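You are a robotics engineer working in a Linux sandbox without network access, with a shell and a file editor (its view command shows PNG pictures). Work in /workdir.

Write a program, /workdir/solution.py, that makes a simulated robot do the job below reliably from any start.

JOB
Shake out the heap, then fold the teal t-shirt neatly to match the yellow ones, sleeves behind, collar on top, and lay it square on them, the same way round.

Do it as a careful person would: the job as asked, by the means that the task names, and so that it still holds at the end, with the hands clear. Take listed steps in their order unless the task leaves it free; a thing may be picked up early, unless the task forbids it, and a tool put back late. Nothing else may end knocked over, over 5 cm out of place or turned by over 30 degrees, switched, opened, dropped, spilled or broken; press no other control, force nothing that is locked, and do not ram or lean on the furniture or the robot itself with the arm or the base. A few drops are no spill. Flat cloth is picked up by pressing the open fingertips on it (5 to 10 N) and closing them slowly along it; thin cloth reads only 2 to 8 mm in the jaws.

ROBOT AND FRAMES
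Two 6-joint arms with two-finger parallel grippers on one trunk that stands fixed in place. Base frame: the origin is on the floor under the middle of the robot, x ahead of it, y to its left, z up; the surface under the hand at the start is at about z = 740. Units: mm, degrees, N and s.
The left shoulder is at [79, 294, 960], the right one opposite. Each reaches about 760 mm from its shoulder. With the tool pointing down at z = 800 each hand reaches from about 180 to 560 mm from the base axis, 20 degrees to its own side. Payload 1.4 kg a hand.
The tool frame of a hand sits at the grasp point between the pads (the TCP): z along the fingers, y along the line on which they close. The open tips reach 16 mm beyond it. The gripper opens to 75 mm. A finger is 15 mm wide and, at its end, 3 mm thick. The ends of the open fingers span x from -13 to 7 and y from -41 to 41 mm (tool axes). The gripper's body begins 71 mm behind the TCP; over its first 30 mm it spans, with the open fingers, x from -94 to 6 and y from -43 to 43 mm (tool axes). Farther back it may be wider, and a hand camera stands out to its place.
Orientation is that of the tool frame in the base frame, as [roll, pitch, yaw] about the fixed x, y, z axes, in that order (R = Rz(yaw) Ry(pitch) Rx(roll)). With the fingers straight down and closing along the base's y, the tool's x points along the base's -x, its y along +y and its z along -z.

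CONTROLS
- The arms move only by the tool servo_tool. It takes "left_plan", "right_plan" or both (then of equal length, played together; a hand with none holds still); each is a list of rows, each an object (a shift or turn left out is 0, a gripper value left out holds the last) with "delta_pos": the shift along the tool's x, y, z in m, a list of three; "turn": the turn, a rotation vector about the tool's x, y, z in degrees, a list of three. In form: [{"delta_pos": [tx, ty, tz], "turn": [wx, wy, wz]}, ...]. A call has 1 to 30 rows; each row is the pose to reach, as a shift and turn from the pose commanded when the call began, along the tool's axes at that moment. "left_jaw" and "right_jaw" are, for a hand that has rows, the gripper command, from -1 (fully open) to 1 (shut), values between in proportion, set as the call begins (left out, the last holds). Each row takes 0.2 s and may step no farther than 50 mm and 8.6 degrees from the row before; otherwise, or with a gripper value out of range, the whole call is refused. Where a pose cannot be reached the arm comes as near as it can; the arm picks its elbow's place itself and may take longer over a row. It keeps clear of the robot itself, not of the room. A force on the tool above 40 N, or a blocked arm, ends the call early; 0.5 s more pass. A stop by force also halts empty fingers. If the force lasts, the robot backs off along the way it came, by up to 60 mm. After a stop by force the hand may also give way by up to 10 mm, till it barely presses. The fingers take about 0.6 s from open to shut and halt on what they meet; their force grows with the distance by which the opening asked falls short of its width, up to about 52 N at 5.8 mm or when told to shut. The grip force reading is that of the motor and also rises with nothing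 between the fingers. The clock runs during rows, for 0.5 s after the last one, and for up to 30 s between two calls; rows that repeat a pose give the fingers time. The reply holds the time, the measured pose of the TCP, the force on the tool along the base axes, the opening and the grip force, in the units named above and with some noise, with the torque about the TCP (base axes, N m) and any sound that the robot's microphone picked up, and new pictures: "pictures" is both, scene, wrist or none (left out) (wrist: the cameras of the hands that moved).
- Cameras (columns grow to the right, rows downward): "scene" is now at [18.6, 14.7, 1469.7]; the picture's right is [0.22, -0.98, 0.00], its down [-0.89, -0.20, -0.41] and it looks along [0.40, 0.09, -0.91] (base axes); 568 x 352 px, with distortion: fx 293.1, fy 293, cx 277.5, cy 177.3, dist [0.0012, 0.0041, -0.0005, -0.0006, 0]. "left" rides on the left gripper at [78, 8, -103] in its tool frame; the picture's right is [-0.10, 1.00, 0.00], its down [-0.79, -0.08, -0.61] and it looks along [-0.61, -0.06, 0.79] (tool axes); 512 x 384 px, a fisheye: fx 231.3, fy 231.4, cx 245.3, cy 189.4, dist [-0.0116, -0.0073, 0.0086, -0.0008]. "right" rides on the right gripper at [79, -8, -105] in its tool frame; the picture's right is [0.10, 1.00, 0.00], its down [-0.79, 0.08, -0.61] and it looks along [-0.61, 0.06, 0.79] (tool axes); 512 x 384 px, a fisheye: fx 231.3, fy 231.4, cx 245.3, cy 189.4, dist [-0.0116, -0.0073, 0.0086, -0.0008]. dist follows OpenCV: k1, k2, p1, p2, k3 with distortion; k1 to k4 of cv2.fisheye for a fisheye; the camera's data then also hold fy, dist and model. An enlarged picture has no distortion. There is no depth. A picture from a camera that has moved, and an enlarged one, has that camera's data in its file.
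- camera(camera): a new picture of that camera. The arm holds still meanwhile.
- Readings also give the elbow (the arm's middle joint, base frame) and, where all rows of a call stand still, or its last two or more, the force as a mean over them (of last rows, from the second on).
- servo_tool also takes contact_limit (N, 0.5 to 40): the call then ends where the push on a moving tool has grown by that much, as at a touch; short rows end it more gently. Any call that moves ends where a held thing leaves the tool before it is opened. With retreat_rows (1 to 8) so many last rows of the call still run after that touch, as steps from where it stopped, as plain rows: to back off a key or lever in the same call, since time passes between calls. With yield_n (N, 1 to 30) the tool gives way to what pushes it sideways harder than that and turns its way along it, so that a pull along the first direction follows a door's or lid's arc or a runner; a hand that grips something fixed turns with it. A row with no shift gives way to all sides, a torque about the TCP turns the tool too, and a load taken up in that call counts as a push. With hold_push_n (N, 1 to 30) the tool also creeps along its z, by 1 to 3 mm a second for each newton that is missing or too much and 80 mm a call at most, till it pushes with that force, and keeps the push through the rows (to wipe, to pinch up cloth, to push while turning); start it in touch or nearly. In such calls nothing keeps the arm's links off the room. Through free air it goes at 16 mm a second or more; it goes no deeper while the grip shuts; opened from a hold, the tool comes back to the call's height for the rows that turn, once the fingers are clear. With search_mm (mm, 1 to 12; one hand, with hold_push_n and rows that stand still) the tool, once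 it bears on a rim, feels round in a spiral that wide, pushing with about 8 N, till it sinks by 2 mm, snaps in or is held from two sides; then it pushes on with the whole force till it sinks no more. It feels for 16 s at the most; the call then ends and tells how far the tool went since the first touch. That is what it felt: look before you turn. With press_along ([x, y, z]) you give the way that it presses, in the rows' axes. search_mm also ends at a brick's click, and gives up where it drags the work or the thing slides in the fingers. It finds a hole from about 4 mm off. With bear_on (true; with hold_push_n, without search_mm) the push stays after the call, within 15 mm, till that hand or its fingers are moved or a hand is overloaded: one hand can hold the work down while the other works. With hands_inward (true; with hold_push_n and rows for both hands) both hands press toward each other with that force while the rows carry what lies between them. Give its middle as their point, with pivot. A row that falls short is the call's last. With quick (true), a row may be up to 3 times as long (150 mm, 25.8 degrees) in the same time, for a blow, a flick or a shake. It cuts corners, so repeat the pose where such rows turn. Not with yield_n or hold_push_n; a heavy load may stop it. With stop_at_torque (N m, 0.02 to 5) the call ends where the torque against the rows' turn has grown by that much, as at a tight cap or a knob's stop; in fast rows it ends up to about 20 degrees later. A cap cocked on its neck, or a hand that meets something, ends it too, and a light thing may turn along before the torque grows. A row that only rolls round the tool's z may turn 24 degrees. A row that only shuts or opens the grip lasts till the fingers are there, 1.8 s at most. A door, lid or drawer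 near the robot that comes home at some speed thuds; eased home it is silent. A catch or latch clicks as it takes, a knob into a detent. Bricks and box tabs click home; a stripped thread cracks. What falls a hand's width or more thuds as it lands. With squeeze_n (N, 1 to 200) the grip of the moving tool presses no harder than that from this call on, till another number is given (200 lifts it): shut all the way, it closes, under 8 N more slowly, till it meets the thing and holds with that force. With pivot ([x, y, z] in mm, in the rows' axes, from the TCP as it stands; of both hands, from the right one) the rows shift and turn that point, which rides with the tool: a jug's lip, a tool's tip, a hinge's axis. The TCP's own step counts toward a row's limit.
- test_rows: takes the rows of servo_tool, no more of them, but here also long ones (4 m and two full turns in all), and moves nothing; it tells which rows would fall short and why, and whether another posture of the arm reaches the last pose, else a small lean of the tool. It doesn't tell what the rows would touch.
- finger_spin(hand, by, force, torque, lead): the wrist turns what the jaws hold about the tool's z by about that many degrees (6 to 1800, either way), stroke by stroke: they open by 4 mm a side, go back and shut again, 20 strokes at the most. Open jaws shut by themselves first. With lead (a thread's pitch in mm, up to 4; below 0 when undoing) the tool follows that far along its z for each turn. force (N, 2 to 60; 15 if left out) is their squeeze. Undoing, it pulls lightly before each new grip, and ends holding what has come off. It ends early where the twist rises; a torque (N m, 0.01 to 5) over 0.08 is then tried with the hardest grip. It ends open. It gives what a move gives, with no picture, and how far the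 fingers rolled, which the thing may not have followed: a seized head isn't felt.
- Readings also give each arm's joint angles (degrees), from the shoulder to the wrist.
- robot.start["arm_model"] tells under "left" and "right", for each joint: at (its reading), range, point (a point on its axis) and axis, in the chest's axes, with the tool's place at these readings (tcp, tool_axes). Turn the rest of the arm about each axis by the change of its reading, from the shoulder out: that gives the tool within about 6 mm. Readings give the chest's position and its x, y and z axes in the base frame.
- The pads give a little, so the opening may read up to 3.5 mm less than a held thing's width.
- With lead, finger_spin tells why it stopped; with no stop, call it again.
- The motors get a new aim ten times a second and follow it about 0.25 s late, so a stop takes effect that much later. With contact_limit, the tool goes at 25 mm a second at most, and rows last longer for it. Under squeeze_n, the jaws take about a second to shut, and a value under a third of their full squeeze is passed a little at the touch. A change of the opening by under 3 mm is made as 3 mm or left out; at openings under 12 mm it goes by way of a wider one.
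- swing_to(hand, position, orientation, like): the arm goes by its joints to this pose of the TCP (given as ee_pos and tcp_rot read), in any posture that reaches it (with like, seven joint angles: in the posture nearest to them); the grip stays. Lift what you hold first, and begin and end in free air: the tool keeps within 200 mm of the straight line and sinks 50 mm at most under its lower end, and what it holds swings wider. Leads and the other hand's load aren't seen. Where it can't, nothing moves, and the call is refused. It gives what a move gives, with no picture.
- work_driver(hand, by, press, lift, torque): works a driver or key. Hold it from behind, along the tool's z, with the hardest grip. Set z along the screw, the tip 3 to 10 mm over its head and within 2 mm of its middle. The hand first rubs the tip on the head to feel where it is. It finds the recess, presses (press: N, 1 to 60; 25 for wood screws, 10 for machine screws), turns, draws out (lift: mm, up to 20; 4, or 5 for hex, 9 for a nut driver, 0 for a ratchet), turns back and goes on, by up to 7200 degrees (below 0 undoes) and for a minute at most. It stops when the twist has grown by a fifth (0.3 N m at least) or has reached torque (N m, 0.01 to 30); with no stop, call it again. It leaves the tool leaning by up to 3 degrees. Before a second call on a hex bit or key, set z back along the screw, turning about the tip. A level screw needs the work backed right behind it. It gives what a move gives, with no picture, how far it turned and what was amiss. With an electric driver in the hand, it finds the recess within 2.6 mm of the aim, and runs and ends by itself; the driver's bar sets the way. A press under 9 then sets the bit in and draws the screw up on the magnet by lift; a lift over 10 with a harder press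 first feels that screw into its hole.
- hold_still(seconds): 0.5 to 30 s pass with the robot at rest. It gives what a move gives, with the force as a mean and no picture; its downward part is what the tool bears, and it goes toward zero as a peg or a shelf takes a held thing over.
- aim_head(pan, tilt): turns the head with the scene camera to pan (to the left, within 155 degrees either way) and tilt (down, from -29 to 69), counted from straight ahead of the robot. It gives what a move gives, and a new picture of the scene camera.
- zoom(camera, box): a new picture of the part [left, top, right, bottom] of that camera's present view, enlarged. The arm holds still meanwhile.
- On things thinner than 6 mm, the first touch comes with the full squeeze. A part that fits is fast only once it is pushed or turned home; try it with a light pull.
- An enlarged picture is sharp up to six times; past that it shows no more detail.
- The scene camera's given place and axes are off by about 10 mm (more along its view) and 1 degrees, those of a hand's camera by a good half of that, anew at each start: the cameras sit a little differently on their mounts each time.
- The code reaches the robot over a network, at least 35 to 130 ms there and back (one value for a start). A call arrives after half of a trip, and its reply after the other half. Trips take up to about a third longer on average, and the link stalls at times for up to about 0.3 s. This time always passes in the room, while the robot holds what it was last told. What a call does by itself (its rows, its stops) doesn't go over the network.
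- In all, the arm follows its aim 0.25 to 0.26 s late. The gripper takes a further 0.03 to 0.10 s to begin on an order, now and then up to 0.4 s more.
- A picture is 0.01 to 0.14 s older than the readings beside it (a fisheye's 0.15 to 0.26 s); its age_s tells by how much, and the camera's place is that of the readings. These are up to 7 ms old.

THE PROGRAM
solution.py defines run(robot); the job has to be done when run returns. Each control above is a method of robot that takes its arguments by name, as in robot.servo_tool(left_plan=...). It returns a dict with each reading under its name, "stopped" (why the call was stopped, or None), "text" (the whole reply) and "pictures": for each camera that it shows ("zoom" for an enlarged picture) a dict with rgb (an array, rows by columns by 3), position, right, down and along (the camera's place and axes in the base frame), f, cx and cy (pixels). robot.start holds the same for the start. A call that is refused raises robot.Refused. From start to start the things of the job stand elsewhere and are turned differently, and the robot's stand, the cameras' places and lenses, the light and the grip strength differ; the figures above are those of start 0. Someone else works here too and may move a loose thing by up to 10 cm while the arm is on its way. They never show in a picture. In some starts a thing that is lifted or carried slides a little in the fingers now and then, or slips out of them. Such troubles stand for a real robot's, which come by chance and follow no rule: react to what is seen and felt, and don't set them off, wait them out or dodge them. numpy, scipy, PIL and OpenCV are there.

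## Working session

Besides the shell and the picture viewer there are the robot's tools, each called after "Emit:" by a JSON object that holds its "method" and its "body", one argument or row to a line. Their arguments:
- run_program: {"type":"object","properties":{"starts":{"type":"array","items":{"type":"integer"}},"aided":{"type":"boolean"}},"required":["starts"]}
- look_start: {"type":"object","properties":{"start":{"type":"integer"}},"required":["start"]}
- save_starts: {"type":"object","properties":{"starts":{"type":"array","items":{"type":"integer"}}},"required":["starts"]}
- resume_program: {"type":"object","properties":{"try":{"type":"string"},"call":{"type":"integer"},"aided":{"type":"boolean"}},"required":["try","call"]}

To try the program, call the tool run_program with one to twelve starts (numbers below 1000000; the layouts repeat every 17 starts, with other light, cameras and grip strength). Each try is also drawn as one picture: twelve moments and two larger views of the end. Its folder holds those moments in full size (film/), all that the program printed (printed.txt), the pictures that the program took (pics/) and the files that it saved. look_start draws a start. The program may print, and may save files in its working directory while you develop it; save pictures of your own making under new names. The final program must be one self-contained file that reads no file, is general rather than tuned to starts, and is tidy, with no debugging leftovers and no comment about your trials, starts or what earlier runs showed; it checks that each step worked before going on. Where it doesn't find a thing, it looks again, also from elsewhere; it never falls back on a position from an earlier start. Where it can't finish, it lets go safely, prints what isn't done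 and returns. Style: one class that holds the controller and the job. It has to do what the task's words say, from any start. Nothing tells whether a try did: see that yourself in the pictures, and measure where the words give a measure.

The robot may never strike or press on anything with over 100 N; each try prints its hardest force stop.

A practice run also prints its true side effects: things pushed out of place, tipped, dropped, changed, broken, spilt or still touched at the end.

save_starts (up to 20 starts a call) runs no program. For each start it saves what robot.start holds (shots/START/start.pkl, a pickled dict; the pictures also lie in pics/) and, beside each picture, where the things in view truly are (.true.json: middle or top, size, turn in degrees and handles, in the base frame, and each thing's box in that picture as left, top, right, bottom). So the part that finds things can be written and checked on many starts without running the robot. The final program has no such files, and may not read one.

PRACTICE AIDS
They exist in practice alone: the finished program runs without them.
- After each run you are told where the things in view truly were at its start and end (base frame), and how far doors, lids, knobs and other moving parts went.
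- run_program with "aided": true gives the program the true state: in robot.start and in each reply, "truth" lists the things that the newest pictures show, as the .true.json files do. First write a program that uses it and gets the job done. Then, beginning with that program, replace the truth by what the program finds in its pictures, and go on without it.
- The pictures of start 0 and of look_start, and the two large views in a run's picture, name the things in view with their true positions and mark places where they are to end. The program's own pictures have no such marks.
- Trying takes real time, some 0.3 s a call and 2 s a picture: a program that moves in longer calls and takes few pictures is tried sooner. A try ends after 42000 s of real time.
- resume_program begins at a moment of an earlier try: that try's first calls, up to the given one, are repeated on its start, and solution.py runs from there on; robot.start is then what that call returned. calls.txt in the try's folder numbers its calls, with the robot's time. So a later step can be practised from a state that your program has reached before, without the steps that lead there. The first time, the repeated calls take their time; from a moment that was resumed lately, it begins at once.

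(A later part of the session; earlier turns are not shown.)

View /workdir/m1.png

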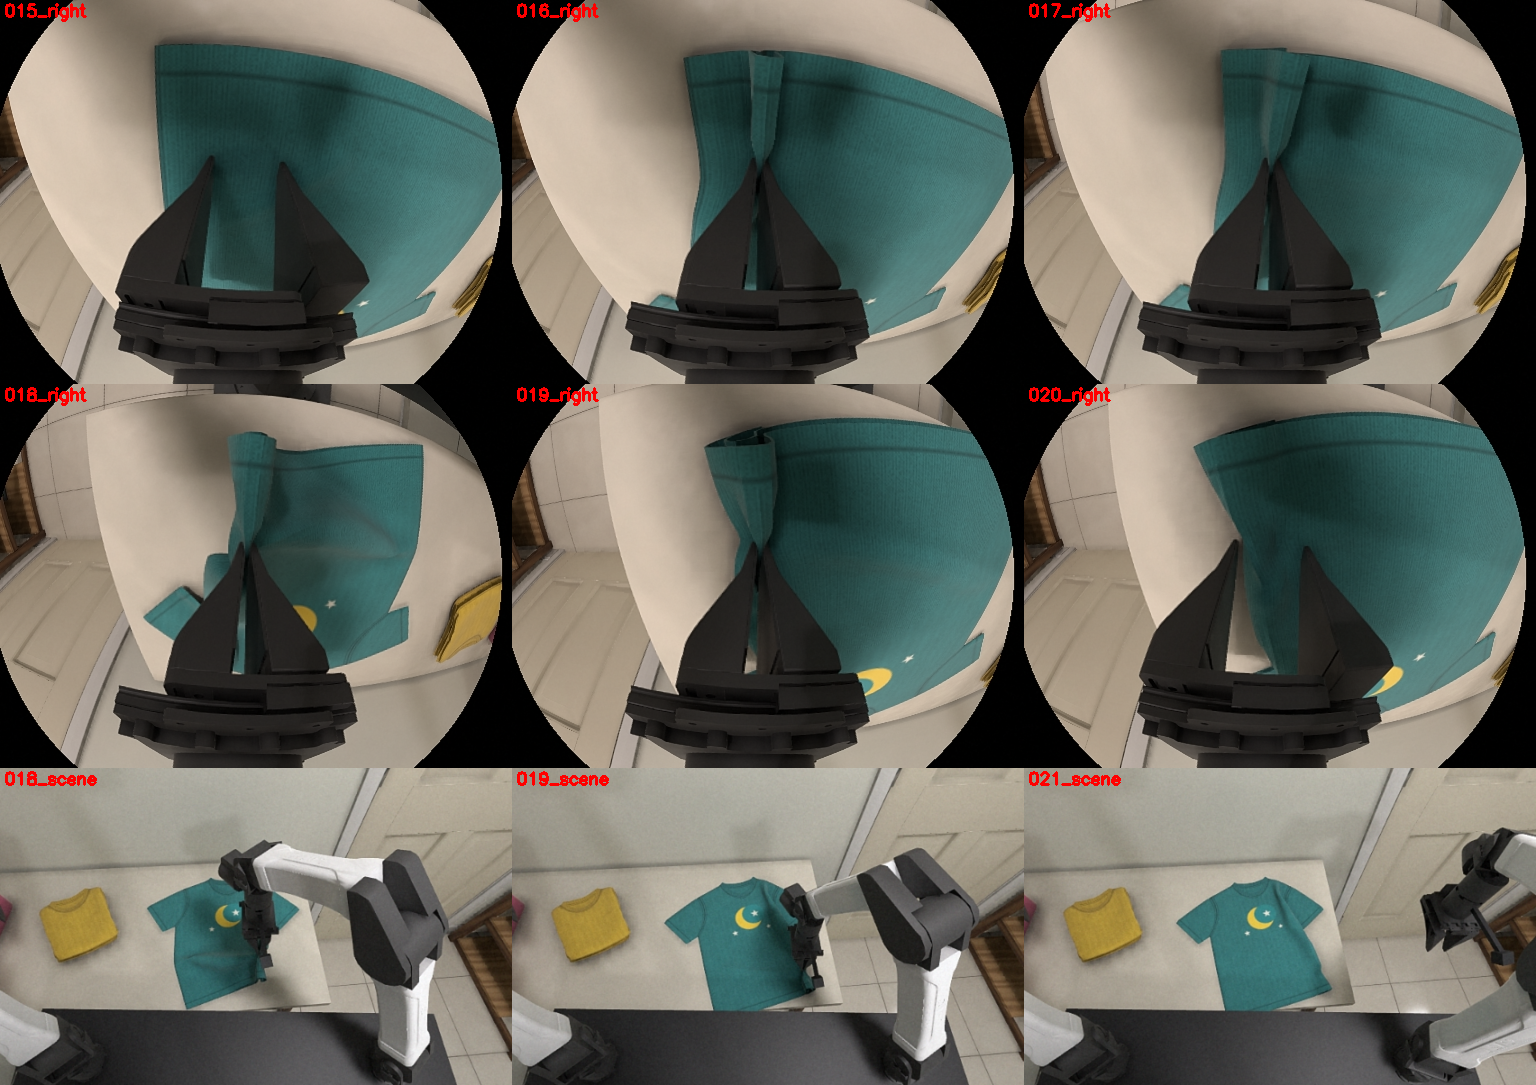

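```bash
cd /workdir; which gcc g++ cc clang rustc tcc; python3 -c "import numba" ; python3 -c "import mujoco"; python3 -c "import matplotlib"; python3 -c "import sklearn"; python3 -c "import torch"; python3 --version; lscpu | grep -E "Model name|Flags" | cut -c1-600
cat > dev/vis.py <<'EOF'
import numpy as np, cv2, json
def load(path):
    c=json.load(open(path[:-4]+'.json')); c={k:(np.array(v) if isinstance(v,list) else v) for k,v in c.items()}
    c['rgb']=cv2.imread(path)[:,:,::-1].copy(); return c
def project(c,P):
    d=np.asarray(P,float)-c['position']
    x,y,z=d@c['right'],d@c['down'],d@c['along']
    if c.get('model')=='fisheye':
        r=np.hypot(x,y)+1e-9; t=np.arctan2(r,z); k=c['dist']
        s=t*(1+k[0]*t**2+k[1]*t**4+k[2]*t**6+k[3]*t**8)/r; x,y=x*s,y*s
    else:
        x,y=x/z,y/z
        if 'dist' in c:
            k=c['dist']; r2=x*x+y*y; s=1+k[0]*r2+k[1]*r2**2+k[4]*r2**3
            x,y=x*s+2*k[2]*x*y+k[3]*(r2+2*x*x),y*s+k[2]*(r2+2*y*y)+2*k[3]*x*y
    return np.stack([c['f']*x+c['cx'],c.get('fy',c['f'])*y+c['cy']],-1)
def top(c,z=742,X=(750,100),Y=(700,-400),res=1.):
    xs=np.arange(X[0],X[1],-res); ys=np.arange(Y[0],Y[1],-res)
    G=np.stack(np.broadcast_arrays(xs[:,None],ys[None,:],z),-1)
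    uv=project(c,G).astype(np.float32)
    return cv2.remap(c['rgb'],uv[...,0],uv[...,1],cv2.INTER_CUBIC)
EOF
cd dev; python3 -c "
from vis import *
c=load('../runs/004_start0/pics/004_zoom.png')
im=top(c,res=0.6,Y=(450,-300))[:,:,::-1].copy()
for p in [[220.0, 230.0], [239.0, -102.0], [589.0, -169.0], [561.0, 335.0],[663,88]]:
    cv2.circle(im,(int((450-p[1])/.6),int((750-p[0])/.6)),4,(0,0,255),1)
cv2.imwrite('../m1.png',im)
"
```

```text
Python 3.13.15which: no gcc in (/usr/local/sbin:/usr/local/bin:/usr/sbin:/usr/bin:/sbin:/bin)
which: no g++ in (/usr/local/sbin:/usr/local/bin:/usr/sbin:/usr/bin:/sbin:/bin)
which: no cc in (/usr/local/sbin:/usr/local/bin:/usr/sbin:/usr/bin:/sbin:/bin)
which: no clang in (/usr/local/sbin:/usr/local/bin:/usr/sbin:/usr/bin:/sbin:/bin)
which: no rustc in (/usr/local/sbin:/usr/local/bin:/usr/sbin:/usr/bin:/sbin:/bin)
which: no tcc in (/usr/local/sbin:/usr/local/bin:/usr/sbin:/usr/bin:/sbin:/bin)
Traceback (most recent call last):
  File "<string>", line 1, in <module>
    import numba
ModuleNotFoundError: No module named 'numba'
Traceback (most recent call last):
  File "<string>", line 1, in <module>
    import matplotlib
ModuleNotFoundError: No module named 'matplotlib'
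Traceback (most recent call last):
  File "<string>", line 1, in <module>
    import sklearn
ModuleNotFoundError: No module named 'sklearn'
Traceback (most recent call last):
  File "<string>", line 1, in <module>
    import torch
ModuleNotFoundError: No module named 'torch'
bash: lscpu: command not found
```

View /workdir/m1.png

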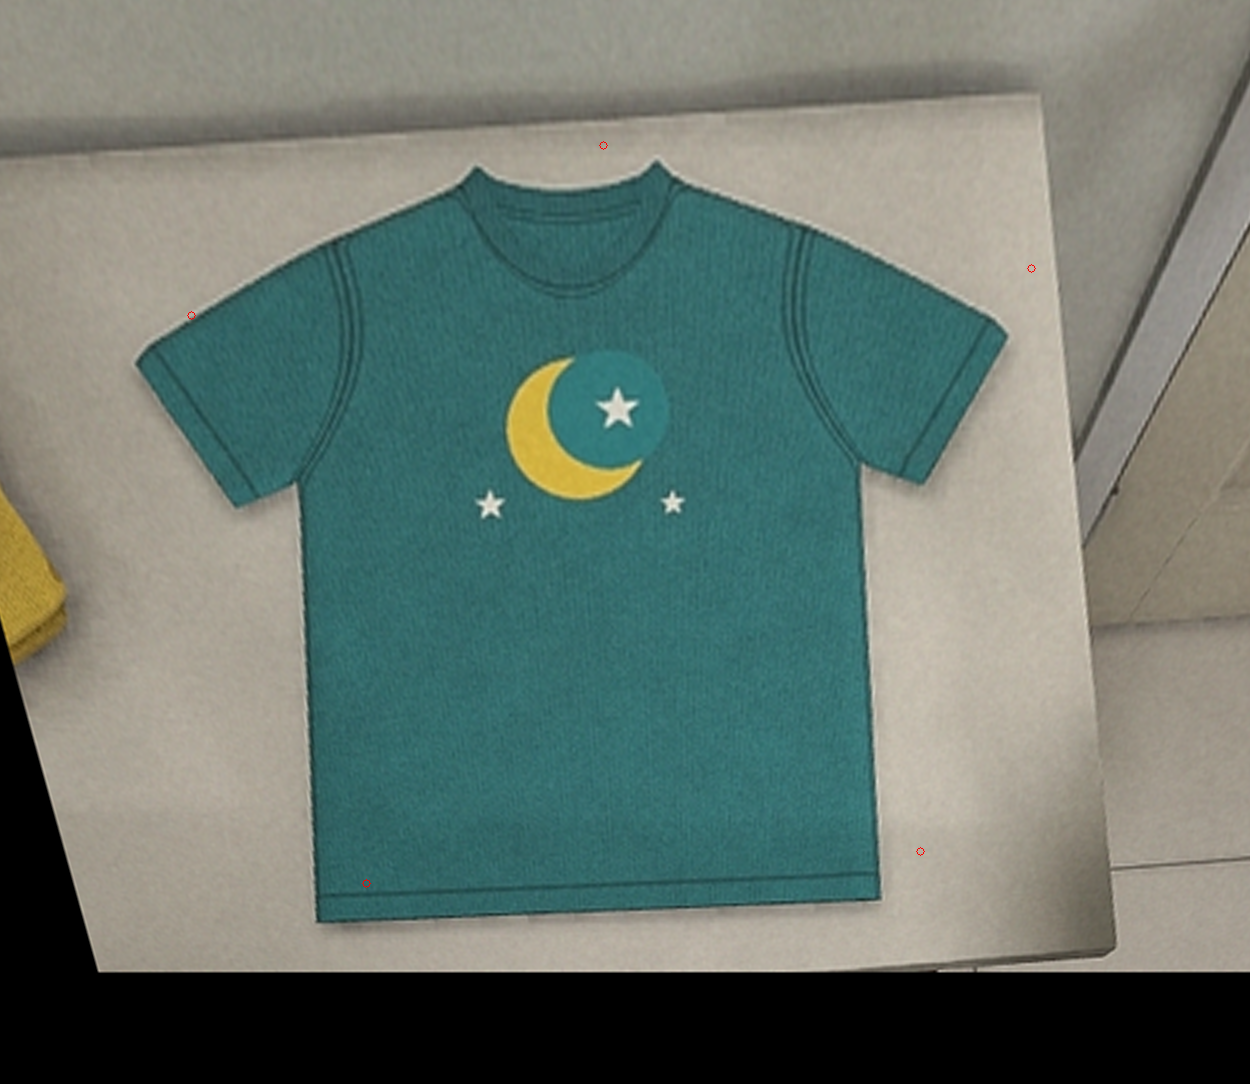

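```bash
cd /workdir/dev && cat > lib1.py <<'EOF'
import numpy as np, time, cv2
from scipy.spatial.transform import Rotation as Rot
HANDS=('left','right'); SIDE={'left':1,'right':-1}
TABLE=740.; TIP=np.array([-3.,0,16])
def unit(a): return np.array([np.cos(np.radians(a)),np.sin(np.radians(a))])
def orient(yaw=0,tilt=0,roll=0):
    "fingers down; yaw about z; tilt>0 points the tips along the yaw direction; roll>0 points them to its left"
    a=np.stack(np.broadcast_arrays(yaw,-np.asarray(tilt),roll),-1)
    return Rot.from_euler('ZYX',a,degrees=True).as_matrix()@np.diag([-1,1,-1.])
def ik(h,tip,R):
    tcp=tip-R@TIP; z=R[...,2]; x=R[...,0]
    W=tcp-44*x-166.3*z-np.array([60,300*SIDE[h],960.])
    a=np.arctan2(W[...,1],W[...,0]); er=np.stack([np.cos(a),np.sin(a),0*a],-1); et=np.stack([-np.sin(a),np.cos(a),0*a],-1)
    zr=(z*er).sum(-1); zt=(z*et).sum(-1); phi=np.arctan2(-z[...,2],zr); q5=np.arcsin(np.clip(zt,-1,1))
    r=np.hypot(W[...,0],W[...,1])-20-74*np.cos(phi); hz=W[...,2]+74*np.sin(phi)
    d=np.hypot(r,hz); L1,L2=264.,252.2
    c=(d*d-L1*L1-L2*L2)/(2*L1*L2); bend=np.arccos(np.clip(c,-1,1))
    q2=np.arctan2(r,hz)-np.arctan2(L2*np.sin(bend),L1+L2*np.cos(bend)); q3=bend+np.radians(13.76)
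    q4=phi-q2-(q3-np.pi/2)
    dn=-er*np.sin(phi)[...,None]-np.array([0,0,1.])*np.cos(phi)[...,None]
    q6=np.arctan2((np.cross(dn,x)*z).sum(-1),(dn*x).sum(-1))
    q=np.degrees(np.stack([a,q2,q3,q4,q5,q6],-1))
    marg=np.min([(L1+L2-6-d)/2,86-np.abs(q[...,3]),85-np.abs(q[...,4]),115-np.abs(q[...,5]),172-q[...,2],115-q[...,1],q[...,1]+85],0)
    return q,marg
class C:
    def __init__(s,robot):
        s.robot=robot; s.r=robot.start; s.t0=time.time()
        s.cmd={h:s.pose(h) for h in HANDS}
    def pose(s,h):
        R=Rot.from_euler('xyz',s.r[h+'_tcp_rot'],degrees=True).as_matrix()
        return np.array(s.r[h+'_ee_pos'],float)+R@TIP,R
    def log(s,tag,hs=HANDS):
        o='%s t=%.1f real=%.0f stop=%s'%(tag,s.r['time'],time.time()-s.t0,s.r['stopped'])
        for h in hs:
            p,R=s.pose(h)
            o+='\n   %s p=%s d=%s dr=%s F=%s w=%.1f g=%.1f'%(h[0],np.round(p,1),np.round(p-s.cmd[h][0],1),np.round(Rot.from_matrix(R@s.cmd[h][1].T).as_rotvec(degrees=True),1),s.r.get(h+'_mean force',s.r[h+'_ft_force']),s.r[h+'_width'],s.r[h+'_grasp_force'])
        ex=[l for l in s.r['text'].split('\n') if not l.startswith(('time','left_','right_','chest','head','left joints allow','right joints allow'))]
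        print(o,ex if ex else '')
    def swing(s,h,p,R):
        p=np.array(p,float)
        s.r=s.robot.swing_to(hand=h,position=(p-R@TIP).tolist(),orientation=Rot.from_matrix(R).as_euler('xyz',degrees=True).tolist())
        s.cmd[h]=(p,R)
    def rows(s,h,poses):
        p0,R0=s.cmd[h]; p0=p0-R0@TIP
        return [dict(delta_pos=(R0.T@(p-R@TIP-p0)/1000).tolist(),turn=Rot.from_matrix(R0.T@R).as_rotvec(degrees=True).tolist()) for p,R in poses]
    def play(s,paths,jaw=None,**kw):
        n=len(next(iter(paths.values())))
        for i in range(0,n,30):
            a=dict(kw)
            for h,ps in paths.items():
                a[h+'_plan']=s.rows(h,ps[i:i+30])
                if jaw is not None:
                    w=jaw[h] if isinstance(jaw,dict) else jaw
                    if w is not None: a[h+'_jaw']=1-2*w/75
            s.r=s.robot.servo_tool(**a)
            for h,ps in paths.items(): s.cmd[h]=ps[i:i+30][-1]
            if s.r['stopped']: s.log('STOPPED'); break
        return s.r
    def go(s,way,step=35,turn=8,hold=0,**kw):
        way={h:(w if isinstance(w,list) else [w]) for h,w in way.items()}
        paths={h:[] for h in way}; cur={h:s.cmd[h] for h in way}
        for k in range(len(next(iter(way.values())))):
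            nxt={h:(np.array(w[k][0],float),cur[h][1] if w[k][1] is None else w[k][1]) for h,w in way.items()}
            rv={h:Rot.from_matrix(nxt[h][1]@cur[h][1].T).as_rotvec() for h in way}
            n=max(1,int(np.ceil(max(max(np.linalg.norm(nxt[h][0]-cur[h][0])/step,np.degrees(np.linalg.norm(rv[h]))/turn) for h in way))))
            for h in way:
                for i in range(1,n+1):
                    paths[h].append((cur[h][0]+(nxt[h][0]-cur[h][0])*i/n,Rot.from_rotvec(rv[h]*i/n).as_matrix()@cur[h][1]))
            cur=nxt
        for h in way: paths[h]+=[cur[h]]*hold
        return s.play(paths,**kw)
    def stay(s,hs,n=1,**kw):
        return s.play({h:[s.cmd[h]]*n for h in hs},**kw)
    def park(s,hs=HANDS,**kw):
        s.go({h:[(np.r_[s.cmd[h][0][:2],max(860,s.cmd[h][0][2])],None),(np.array([330,SIDE[h]*330,920]),orient(0,10)),(np.array([300,SIDE[h]*520,970]),orient(SIDE[h]*30,10))] for h in hs},step=46,**kw)
    def look(s):
        s.r=s.robot.zoom(camera='scene',box=[110,70,400,290])
        for t in s.r.get('truth',[]):
            if 'teal' in t['name']: print('TRUTH',t); return t
    def pinch(s,spec,gap=30,depth=None,pics='none'):
        "spec: hand -> (xy, R)"
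        s.go({h:[(np.r_[p,TABLE+110],R),(np.r_[p,TABLE+22],R)] for h,(p,R) in spec.items()},step=45,jaw=gap); s.log('above',spec)
        aim={h:p-(s.pose(h)[0][:2]-p) for h,(p,R) in spec.items()}
        dep={h:np.clip(10*(np.hypot(p[0]-60,p[1]-300*SIDE[h])/360)**2+3,12,38) for h,(p,R) in spec.items()}
        s.go({h:[(np.r_[aim[h],TABLE],None),(np.r_[aim[h],TABLE-dep[h]],None)] for h in spec},step=25); s.log('press',spec)
        s.stay(spec,4,jaw=0,pictures=pics); s.log('shut',spec)
def best(h,tip,yaw,tilts=(-30,40),dyaw=20,pref=0):
    Y,T=np.meshgrid(np.arange(-dyaw,dyaw+1,2.5),np.arange(tilts[0],tilts[1]+1,2.5)); Y=Y.ravel();T=T.ravel()
    R=orient(yaw+Y,T); tip=np.atleast_2d(tip)
    m=np.min([ik(h,t,R)[1] for t in tip],0)
    cost=(Y/10)**2+((T-pref)/20)**2+np.where(m<4,3*(4-m),0)
    i=cost.argmin(); print('best',h,np.round(tip[0]),yaw+Y[i],T[i],round(m[i],1)); return R[i]
EOF
cat > t.py <<'EOF'
from lib1 import *
import pickle
for i in (0,1,16):
    d=pickle.load(open(f'../shots/{i}/start.pkl','rb'))
    class Rb: start=d
    c=C(Rb)
    for h in HANDS: print(ik(h,*c.pose(h)), d[h+'_joint angles'])
EOF
python3 t.py
cat > e2.py <<'EOF'
def frame(t):
    a,b=np.array(t['own_corners'][0][:2]),np.array(t['own_corners'][1][:2]); o=(a+b)/2
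    u=np.array(t['neck'][:2])-o; u/=np.linalg.norm(u)
    return o,u,np.array([-u[1],u[0]])
def side_fold(c,o,u,v,sg,top,arc):
    hem='left' if top=='right' else 'right'
    yaw=np.degrees(np.arctan2(u[1],u[0]))
    P={top:o+398*u+sg*95*v,hem:o+28*u+sg*95*v}
    path={h:[np.r_[P[h]+sg*a*v,TABLE+z] for a,z in arc] for h in P}
    R={h:best(h,[np.r_[P[h],TABLE]],yaw,pref=0 if h==top else -10) for h in P}
    c.pinch({h:(P[h],R[h]) for h in P},pics='both')
    way={h:[(p,best(h,p,yaw,pref=10 if h==top else -10)) for p in path[h]] for h in P}
    k=int(np.argmax([z for a,z in arc]))+1
    c.go({h:way[h][:k] for h in P},step=35,pictures='both'); c.log('top')
    c.go({h:way[h][k:] for h in P},step=30,pictures='both'); c.log('down')
    c.stay(P,2,jaw=25,pictures='both')
    c.park()
def run(robot):
    c=C(robot)
    c.park(); c.r=robot.aim_head(pan=0,tilt=60)
    o,u,v=frame(c.look())
    side_fold(c,o,u,v,-1,'right',[(-15,60),(-55,130),(-115,190),(-70,150),(0,85),(45,35),(70,3)])
    t=c.look()
    n=np.array(t['neck'][:2]); a=np.array(t['own_corners'][0][:2]); b=np.array(t['own_corners'][3][:2])
    ang=np.degrees(np.arctan2(*(n-a)[::-1]))+np.degrees(np.arctan2(166.5,434))
    u=unit(ang); v=unit(ang+90); o=a-166.5*v
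    side_fold(c,o,u,v,1,'left',[(-20,65),(-65,135),(-150,185),(-100,150),(-35,85),(0,35),(15,3)])
    t=c.look()
EOF
cat lib1.py e2.py > ../solution.py
```

```text
(array([-16.2878735 ,  13.42127244,  89.5591028 ,  77.17026769,
         0.16524748, -15.7879162 ]), np.float64(8.829732311106639)) [16.3, 13.5, 0.0, 89.5, 77.2, 90.2, 15.8]
(array([45.62377332, 19.57811545, 79.77879571, 80.6413558 , -0.56568047,
       44.82516104]), np.float64(5.3586442045020135)) [45.6, 19.6, 0.0, 79.8, 80.6, 90.6, 44.9]
(array([ -9.26768865,   4.46233509, 106.79478471,  68.82082085,
         0.49388805,  -8.96802457]), np.float64(17.179179150454445)) [9.2, 4.4, 0.0, 106.8, 68.8, 90.5, 9.0]
(array([47.82016206, 23.66843646, 82.65643874, 73.79751053,  0.5701052 ,
       46.92086219]), np.float64(12.202489465784339)) [47.8, 23.7, 0.0, 82.7, 73.8, 89.4, 46.9]
(array([-41.51354994,  12.09351238,  83.78495501,  84.15853742,
         0.49862733, -41.11475816]), np.float64(1.8414625823596964)) [41.5, 12.1, 0.0, 83.8, 84.2, 90.5, 41.1]
(array([26.86323504,  8.11190327, 94.26721154, 77.53363779,  0.6264078 ,
       26.36475919]), np.float64(8.466362209383178)) [26.8, 8.1, 0.0, 94.3, 77.5, 89.3, 26.3]
```

Emit:
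{"method": "run_program", "body": {
  "starts": [0],
  "aided": true
}}

```text
start 0: the program ran to its end; ended at 26 s after 19 calls; force stops 0; side effects: none; picture: runs/006_start0/film.png
truly, at the start (base frame, mm): teal t-shirt middle [461.0, 77.0, 742.0], its own corners (two of the hem, then the upper outer ends) [[220.0, 230.0, 742.0], [239.0, -102.0, 742.0], [589.0, -169.0, 743.0], [561.0, 335.0, 743.0]], the middle of its top edge [663.0, 88.0, 742.0], 100% lying open; folded yellow t-shirt middle [441.0, 492.0, 771.0], turned -57.0 degrees; folded yellow t-shirt middle [448.0, 497.0, 750.0], turned -60.0 degrees
truly, at the end (base frame, mm): teal t-shirt middle [469.0, 63.0, 742.0], its own corners (two of the hem, then the upper outer ends) [[233.0, 218.0, 742.0], [248.0, -99.0, 742.0], [587.0, -182.0, 741.0], [577.0, 316.0, 742.0]], the middle of its top edge [670.0, 67.0, 742.0], 100% lying open
.6] d=[-708.6 -624.1   35.5] dr=[-2.3 34.4  3.4] F=[4.0, -7.9, 2.1] w=30.0 g=0.4
   r p=[583.3 -94.2 765.5] d=[ 644.4 -496.2   47.1] dr=[ -2.3 -41.7  -5.1] F=[0.6, -0.4, 3.4] w=30.0 g=0.1 ['left hand out of reach, approached as far as the arm can: row 1 (row 1: the arm would meet the other arm; short by 9.0 mm and 0.0 degrees)']
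shut t=21.1 real=77 stop=None
   l p=[ 282.4 -148.6  745.9] d=[-706.3 -624.7   35.8] dr=[-2.7 34.3  3.1] F=[5.42, -9.67, 1.43] w=0.0 g=40.6
   r p=[582.2 -94.3 762.6] d=[ 643.3 -496.3   44.3] dr=[ -2.6 -41.5  -5.4] F=[-0.75, -0.68, 2.86] w=0.0 g=40.2 
best left [634. 142. 805.] 2.2412287756619165 30.0 7.4
best left [636.  97. 875.] 2.2412287756619165 37.5 6.1
best left [639.  12. 925.] -17.758771224338084 40.0 -9.7
best left [637.  62. 890.] -5.2587712243380835 40.0 4.4
best left [635. 127. 825.] 2.2412287756619165 32.5 8.0
best left [633. 162. 775.] 2.2412287756619165 27.5 7.6
best left [633. 177. 743.] 2.2412287756619165 25.0 6.0
best right [265. 128. 805.] 2.2412287756619165 -7.5 4.2
best right [266.  83. 875.] 2.2412287756619165 -7.5 5.8
best right [270.  -2. 925.] 2.2412287756619165 -10.0 4.2
best right [268.  48. 890.] 2.2412287756619165 -10.0 6.0
best right [265. 113. 825.] 2.2412287756619165 -10.0 5.3
best right [264. 148. 775.] 2.2412287756619165 -2.5 4.0
best right [263. 163. 743.] 2.2412287756619165 2.5 4.8
top t=22.1 real=81 stop=None
   l p=[ 279.9 -157.6  759.4] d=[-359.4 -169.9 -165.6] dr=[ 4.1 48.3 18.2] F=[-2.4, 3.9, 2.6] w=0.0 g=39.8
   r p=[ 586.3 -117.4  762.1] d=[ 316.7 -115.2 -162.9] dr=[ -3.1 -45.6  -8.4] F=[-3.0, -1.7, -0.9] w=0.0 g=40.4 ['left hand out of reach, approached as far as the arm can: row 1 (row 1: joint 4 at its end (1 is at the shoulder); short by 15.0 mm and 0.0 degrees)']
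down t=23.3 real=88 stop=None
   l p=[ 247.8 -119.2  745.4] d=[-385.1 -296.3    2.4] dr=[ 1.8 32.9 10.4] F=[7.9, -9.2, 2.7] w=0.0 g=40.4
   r p=[617.9 -76.2 758. ] d=[ 354.7 -238.8   15. ] dr=[ -1.  -34.5  -7.8] F=[-10.0, -5.5, 1.8] w=0.0 g=40.2 ['right hand out of reach, approached as far as the arm can: row 3 (row 3: the arm would meet the other arm; short by 13.0 mm and 0.0 degrees)']
TRUTH {'name': 'teal t-shirt', 'centre': [469.0, 63.0, 742.0], 'corners': [[248.0, -99.0, 742.0], [587.0, -182.0, 741.0], [577.0, 316.0, 742.0], [233.0, 218.0, 742.0]], 'top_z': 755.0, 'own_corners': [[233.0, 218.0, 742.0], [248.0, -99.0, 742.0], [587.0, -182.0, 741.0], [577.0, 316.0, 742.0]], 'lies_open': 1.0, 'neck': [670.0, 67.0, 742.0]}
```

```bash
cd /workdir; head -50 runs/006_start0/printed.txt
```

```text
TRUTH {'name': 'teal t-shirt', 'centre': [461.0, 77.0, 742.0], 'corners': [[239.0, -102.0, 742.0], [589.0, -169.0, 743.0], [561.0, 335.0, 743.0], [220.0, 230.0, 742.0]], 'top_z': 748.0, 'own_corners': [[220.0, 230.0, 742.0], [239.0, -102.0, 742.0], [589.0, -169.0, 743.0], [561.0, 335.0, 743.0]], 'lies_open': 1.0, 'neck': [663.0, 88.0, 742.0]}
best right [632.  -9. 740.] 3.168849709973158 40.0 4.9
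best left [263. -29. 740.] 3.168849709973158 -10.0 37.7
above t=8.1 real=11 stop=None
   r p=[636.8  -2.3 857.6] d=[ 4.7  6.6 95.6] dr=[ 2.3 -1.6  0.1] F=[-8.7, -5.3, -0.1] w=30.0 g=0.1
   l p=[265.5 -19.4 851.4] d=[ 2.8  9.9 89.4] dr=[-0.  -1.2 -0.7] F=[-5.6, 7.0, -0.6] w=30.2 g=0.2 ['left hand out of reach, approached as far as the arm can: row 14 (row 14: the arm would meet the other arm; short by 6.0 mm and 0.0 degrees)']
press t=8.9 real=13 stop=None
   r p=[616.2 -18.8 806.8] d=[-11.2  -3.4 101.6] dr=[-1.2  3.4 -0.1] F=[11.7, 6.2, -1.5] w=30.0 g=0.0
   l p=[259.2 -15.1 845.9] d=[ -0.7  24.1 120.5] dr=[ 1.9  0.5 -0.3] F=[-1.9, 3.1, -0.4] w=30.2 g=0.0 ['left hand out of reach, approached as far as the arm can: row 1 (row 1: the arm would meet the other arm; short by 20.0 mm and 0.0 degrees)']
shut t=10.5 real=16 stop=None
   r p=[622.4 -15.5 810.2] d=[ -5.  -0. 105.] dr=[-0.3  2.  -0.1] F=[7.73, 4.99, -1.65] w=0.0 g=40.4
   l p=[259.5 -15.5 846. ] d=[ -0.4  23.7 120.6] dr=[ 1.8  0.6 -0.2] F=[-2.24, 2.77, -0.42] w=0.0 g=38.4 
best right [631.   6. 800.] 15.668849709973157 40.0 4.1
best right [629.  46. 870.] 23.16884970997316 40.0 -10.4
best right [626. 106. 930.] 23.16884970997316 40.0 -34.6
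best right [628.  61. 890.] 23.16884970997316 40.0 -16.7
best right [632.  -9. 825.] 10.668849709973157 40.0 4.1
best right [635. -54. 775.] 3.168849709973158 35.0 4.4
best right [636. -79. 743.] 3.168849709973158 32.5 5.3
best left [262. -14. 800.] 3.168849709973158 -10.0 29.7
best left [260.  26. 870.] 3.168849709973158 -10.0 20.0
best left [256.  86. 930.] 3.168849709973158 -10.0 10.3
best left [259.  41. 890.] 3.168849709973158 -10.0 16.8
best left [263. -29. 825.] 3.168849709973158 -10.0 23.5
best left [265. -74. 775.] 3.168849709973158 -10.0 25.6
best left [267. -99. 743.] 3.168849709973158 -10.0 19.5
top t=11.6 real=19 stop=None
   l p=[260.5 -12.8 860.5] d=[  4.2 -98.3 -69.5] dr=[1.6 0.5 0. ] F=[-0.7, 0.0, -3.5] w=0.0 g=38.3
   r p=[639.8  -1.6 891.1] d=[  14.  -107.5  -38.9] dr=[  2.2  -2.8 -14.9] F=[3.5, 3.2, 0.5] w=0.0 g=40.4 ['left hand out of reach, approached as far as the arm can: row 2 (row 2: the arm would meet the other arm; short by 25.0 mm and 0.0 degrees)', 'right hand out of reach, approached as far as the arm can: row 2 (row 2: the arm would meet the other arm; short by 15.0 mm and 2.0 degrees)']
down t=14.2 real=30 stop=None
   l p=[ 278.3 -153.6  747.4] d=[ 11.8 -54.4   4.4] dr=[-0.9 -1.7 -0. ] F=[-2.3, 4.7, 2.3] w=0.0 g=38.9
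   r p=[ 608.7 -139.8  756.3] d=[-27.3 -61.1  13.3] dr=[  1.   -5.7 -10.1] F=[0.5, 1.1, 3.8] w=0.0 g=40.3 ["left hand out of reach, approached as far as the arm can: row 9 (row 9: the arm can't take that pose from this posture; short by 11.0 mm and 0.0 degrees)"]
TRUTH {'name': 'teal t-shirt', 'centre': [471.0, 61.0, 742.0], 'corners': [[247.0, -115.0, 742.0], [598.0, -183.0, 741.0], [574.0, 318.0, 742.0], [233.0, 218.0, 742.0]], 'top_z': 748.0, 'own_corners': [[233.0, 218.0, 742.0], [247.0, -115.0, 742.0], [598.0, -183.0, 741.0], [574.0, 318.0, 742.0]], 'lies_open': 1.0, 'neck': [672.0, 69.0, 742.0]}
best left [633. 162. 740.] -0.2587712243380835 25.0 4.3
best right [264. 148. 740.] -0.2587712243380835 -5.0 4.1
above t=18.6 real=70 stop=None
   l p=[ 278.3 -151.8  748.9] d=[-355.2 -314.   -13.1] dr=[-1.4 33.5  3.1] F=[-0.7, 1.9, 0.4] w=30.0 g=0.0
   r p=[ 588.7 -106.7  769.3] d=[ 324.9 -254.3    7.3] dr=[ -2.3 -41.5  -4.9] F=[-8.7, -4.6, 0.9] w=30.0 g=0.0 ["left hand out of reach, approached as far as the arm can: row 1 (row 1: the arm can't take that pose from this posture; short by 31.0 mm and 2.0 degrees)"]
press t=19.4 real=72 stop=None
   l p=[ 280.1 -148.   745.6] d=[-708.6 -624.1   35.5] dr=[-2.3 34.4  3.4] F=[4.0, -7.9, 2.1] w=30.0 g=0.4
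   r p=[583.3 -94.2 765.5] d=[ 644.4 -496.2   47.1] dr=[ -2.3 -41.7  -5.1] F=[0.6, -0.4, 3.4] w=30.0 g=0.1 ['left hand out of reach, approached as far as the arm can: row 1 (row 1: the arm would meet the other arm; short by 9.0 mm and 0.0 degrees)']
shut t=21.1 real=77 stop=None
   l p=[ 282.4 -148.6  745.9] d=[-706.3 -624.7   35.8] dr=[-2.7 34.3  3.1] F=[5.42, -9.67, 1.43] w=0.0 g=40.6
   r p=[582.2 -94.3 762.6] d=[ 643.3 -496.3   44.3] dr=[ -2.6 -41.5  -5.4] F=[-0.75, -0.68, 2.86] w=0.0 g=40.2 
best left [634. 142. 805.] 2.2412287756619165 30.0 7.4
best left [636.  97. 875.] 2.2412287756619165 37.5 6.1
best left [639.  12. 925.] -17.758771224338084 40.0 -9.7
best left [637.  62. 890.] -5.2587712243380835 40.0 4.4
best left [635. 127. 825.] 2.2412287756619165 32.5 8.0
best left [633. 162. 775.] 2.2412287756619165 27.5 7.6
```

View /workdir/runs/006_start0/film.png

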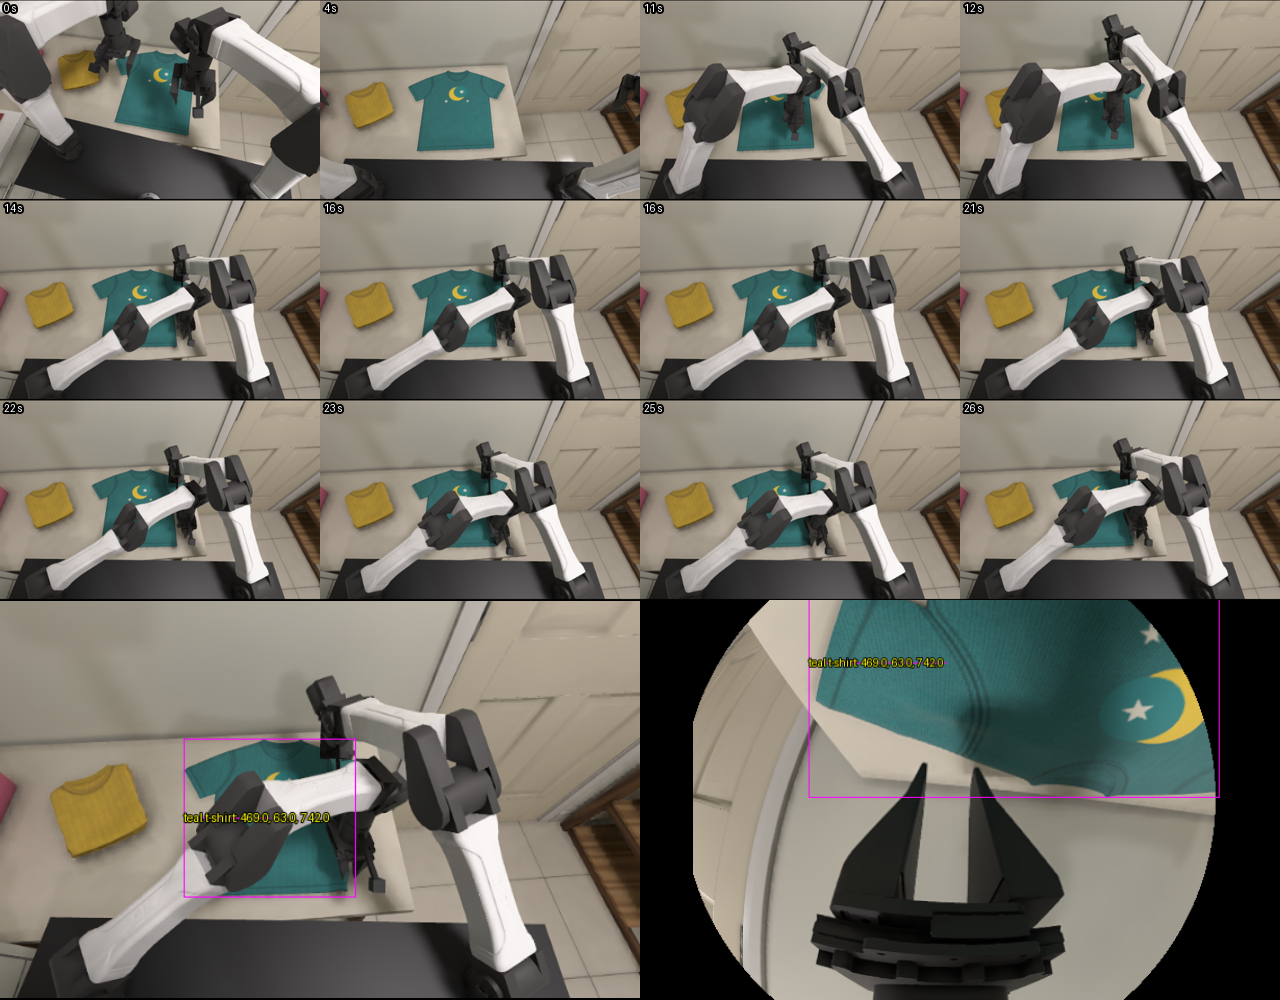

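```bash
cd /workdir/dev && cat > e3.py <<'EOF'
import pickle
def run(robot):
    c=C(robot); D={'start':robot.start,'views':[],'tips':[],'tests':[]}
    c.park()
    for pan,tilt in [(0,69),(45,62),(25,45),(-35,62),(10,62)]:
        c.r=robot.aim_head(pan=pan,tilt=tilt); D['views'].append(c.r)
    f=c.r['pictures']['scene']['f']
    r=robot.zoom(camera='scene',box=[277-f*.7,177-f*.45,277+f*.7,177+f*.42]); D['views'].append(r)
    for x,y in [(300,150),(480,170)]:
        c.go({h:[(np.array([x,SIDE[h]*y,860]),orient(-SIDE[h]*90,35)),(np.array([x,SIDE[h]*y,830]),None)] for h in HANDS},jaw=0,step=45,pictures='wrist'); c.log('tips')
        w=c.r
        r=robot.zoom(camera='scene',box=[277-f*.5,177-f*.3,277+f*.7,177+f*.44]); D['tips'].append((w,r))
    c.park()
    if abs(robot.start['left_ee_pos'][0]-335.6)<.2:
        rng=np.random.default_rng(0)
        c.go({h:(np.array([330,SIDE[h]*330,900]),orient(0,10)) for h in HANDS},step=45)
        n=0
        while n<260:
            ctr=np.array([rng.uniform(200,520),rng.uniform(-120,120),rng.uniform(745,1000)])
            a=rng.uniform(0,180); d=rng.choice([20,60,150]); T={}
            for h in HANDS:
                p=ctr+np.r_[SIDE[h]*d*unit(a),rng.uniform(-20,20)]
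                T[h]=(p,orient(-SIDE[h]*rng.uniform(-90,130),rng.uniform(-20,50),rng.normal(0,10)))
            if n>=200:
                h=HANDS[n%2]; T={h:(np.array([rng.uniform(60,160),SIDE[h]*rng.uniform(-50,400),rng.uniform(745,950)]),orient(rng.uniform(-100,100),rng.uniform(-30,30)))}
            P={h:[(c.cmd[h][0]+(T[h][0]-c.cmd[h][0])*i/20,Rot.from_rotvec(Rot.from_matrix(T[h][1]@c.cmd[h][1].T).as_rotvec()*i/20).as_matrix()@c.cmd[h][1]) for i in range(1,21)] for h in T}
            if min(ik(h,p,R)[1] for h in T for p,R in P[h])<2: continue
            n+=1
            try: r=robot.test_rows(**{h+'_plan':c.rows(h,P[h]) for h in P})
            except robot.Refused as e: print('refused',e); continue
            if n<6 or n>255: print(r['text'],r.keys(),time.time()-c.t0)
            D['tests'].append((P,r['text'],dict(c.cmd)))
    pickle.dump(D,open('data.pkl','wb'))
EOF
cat lib1.py e3.py > ../solution.py
```

```text
(no output)
```

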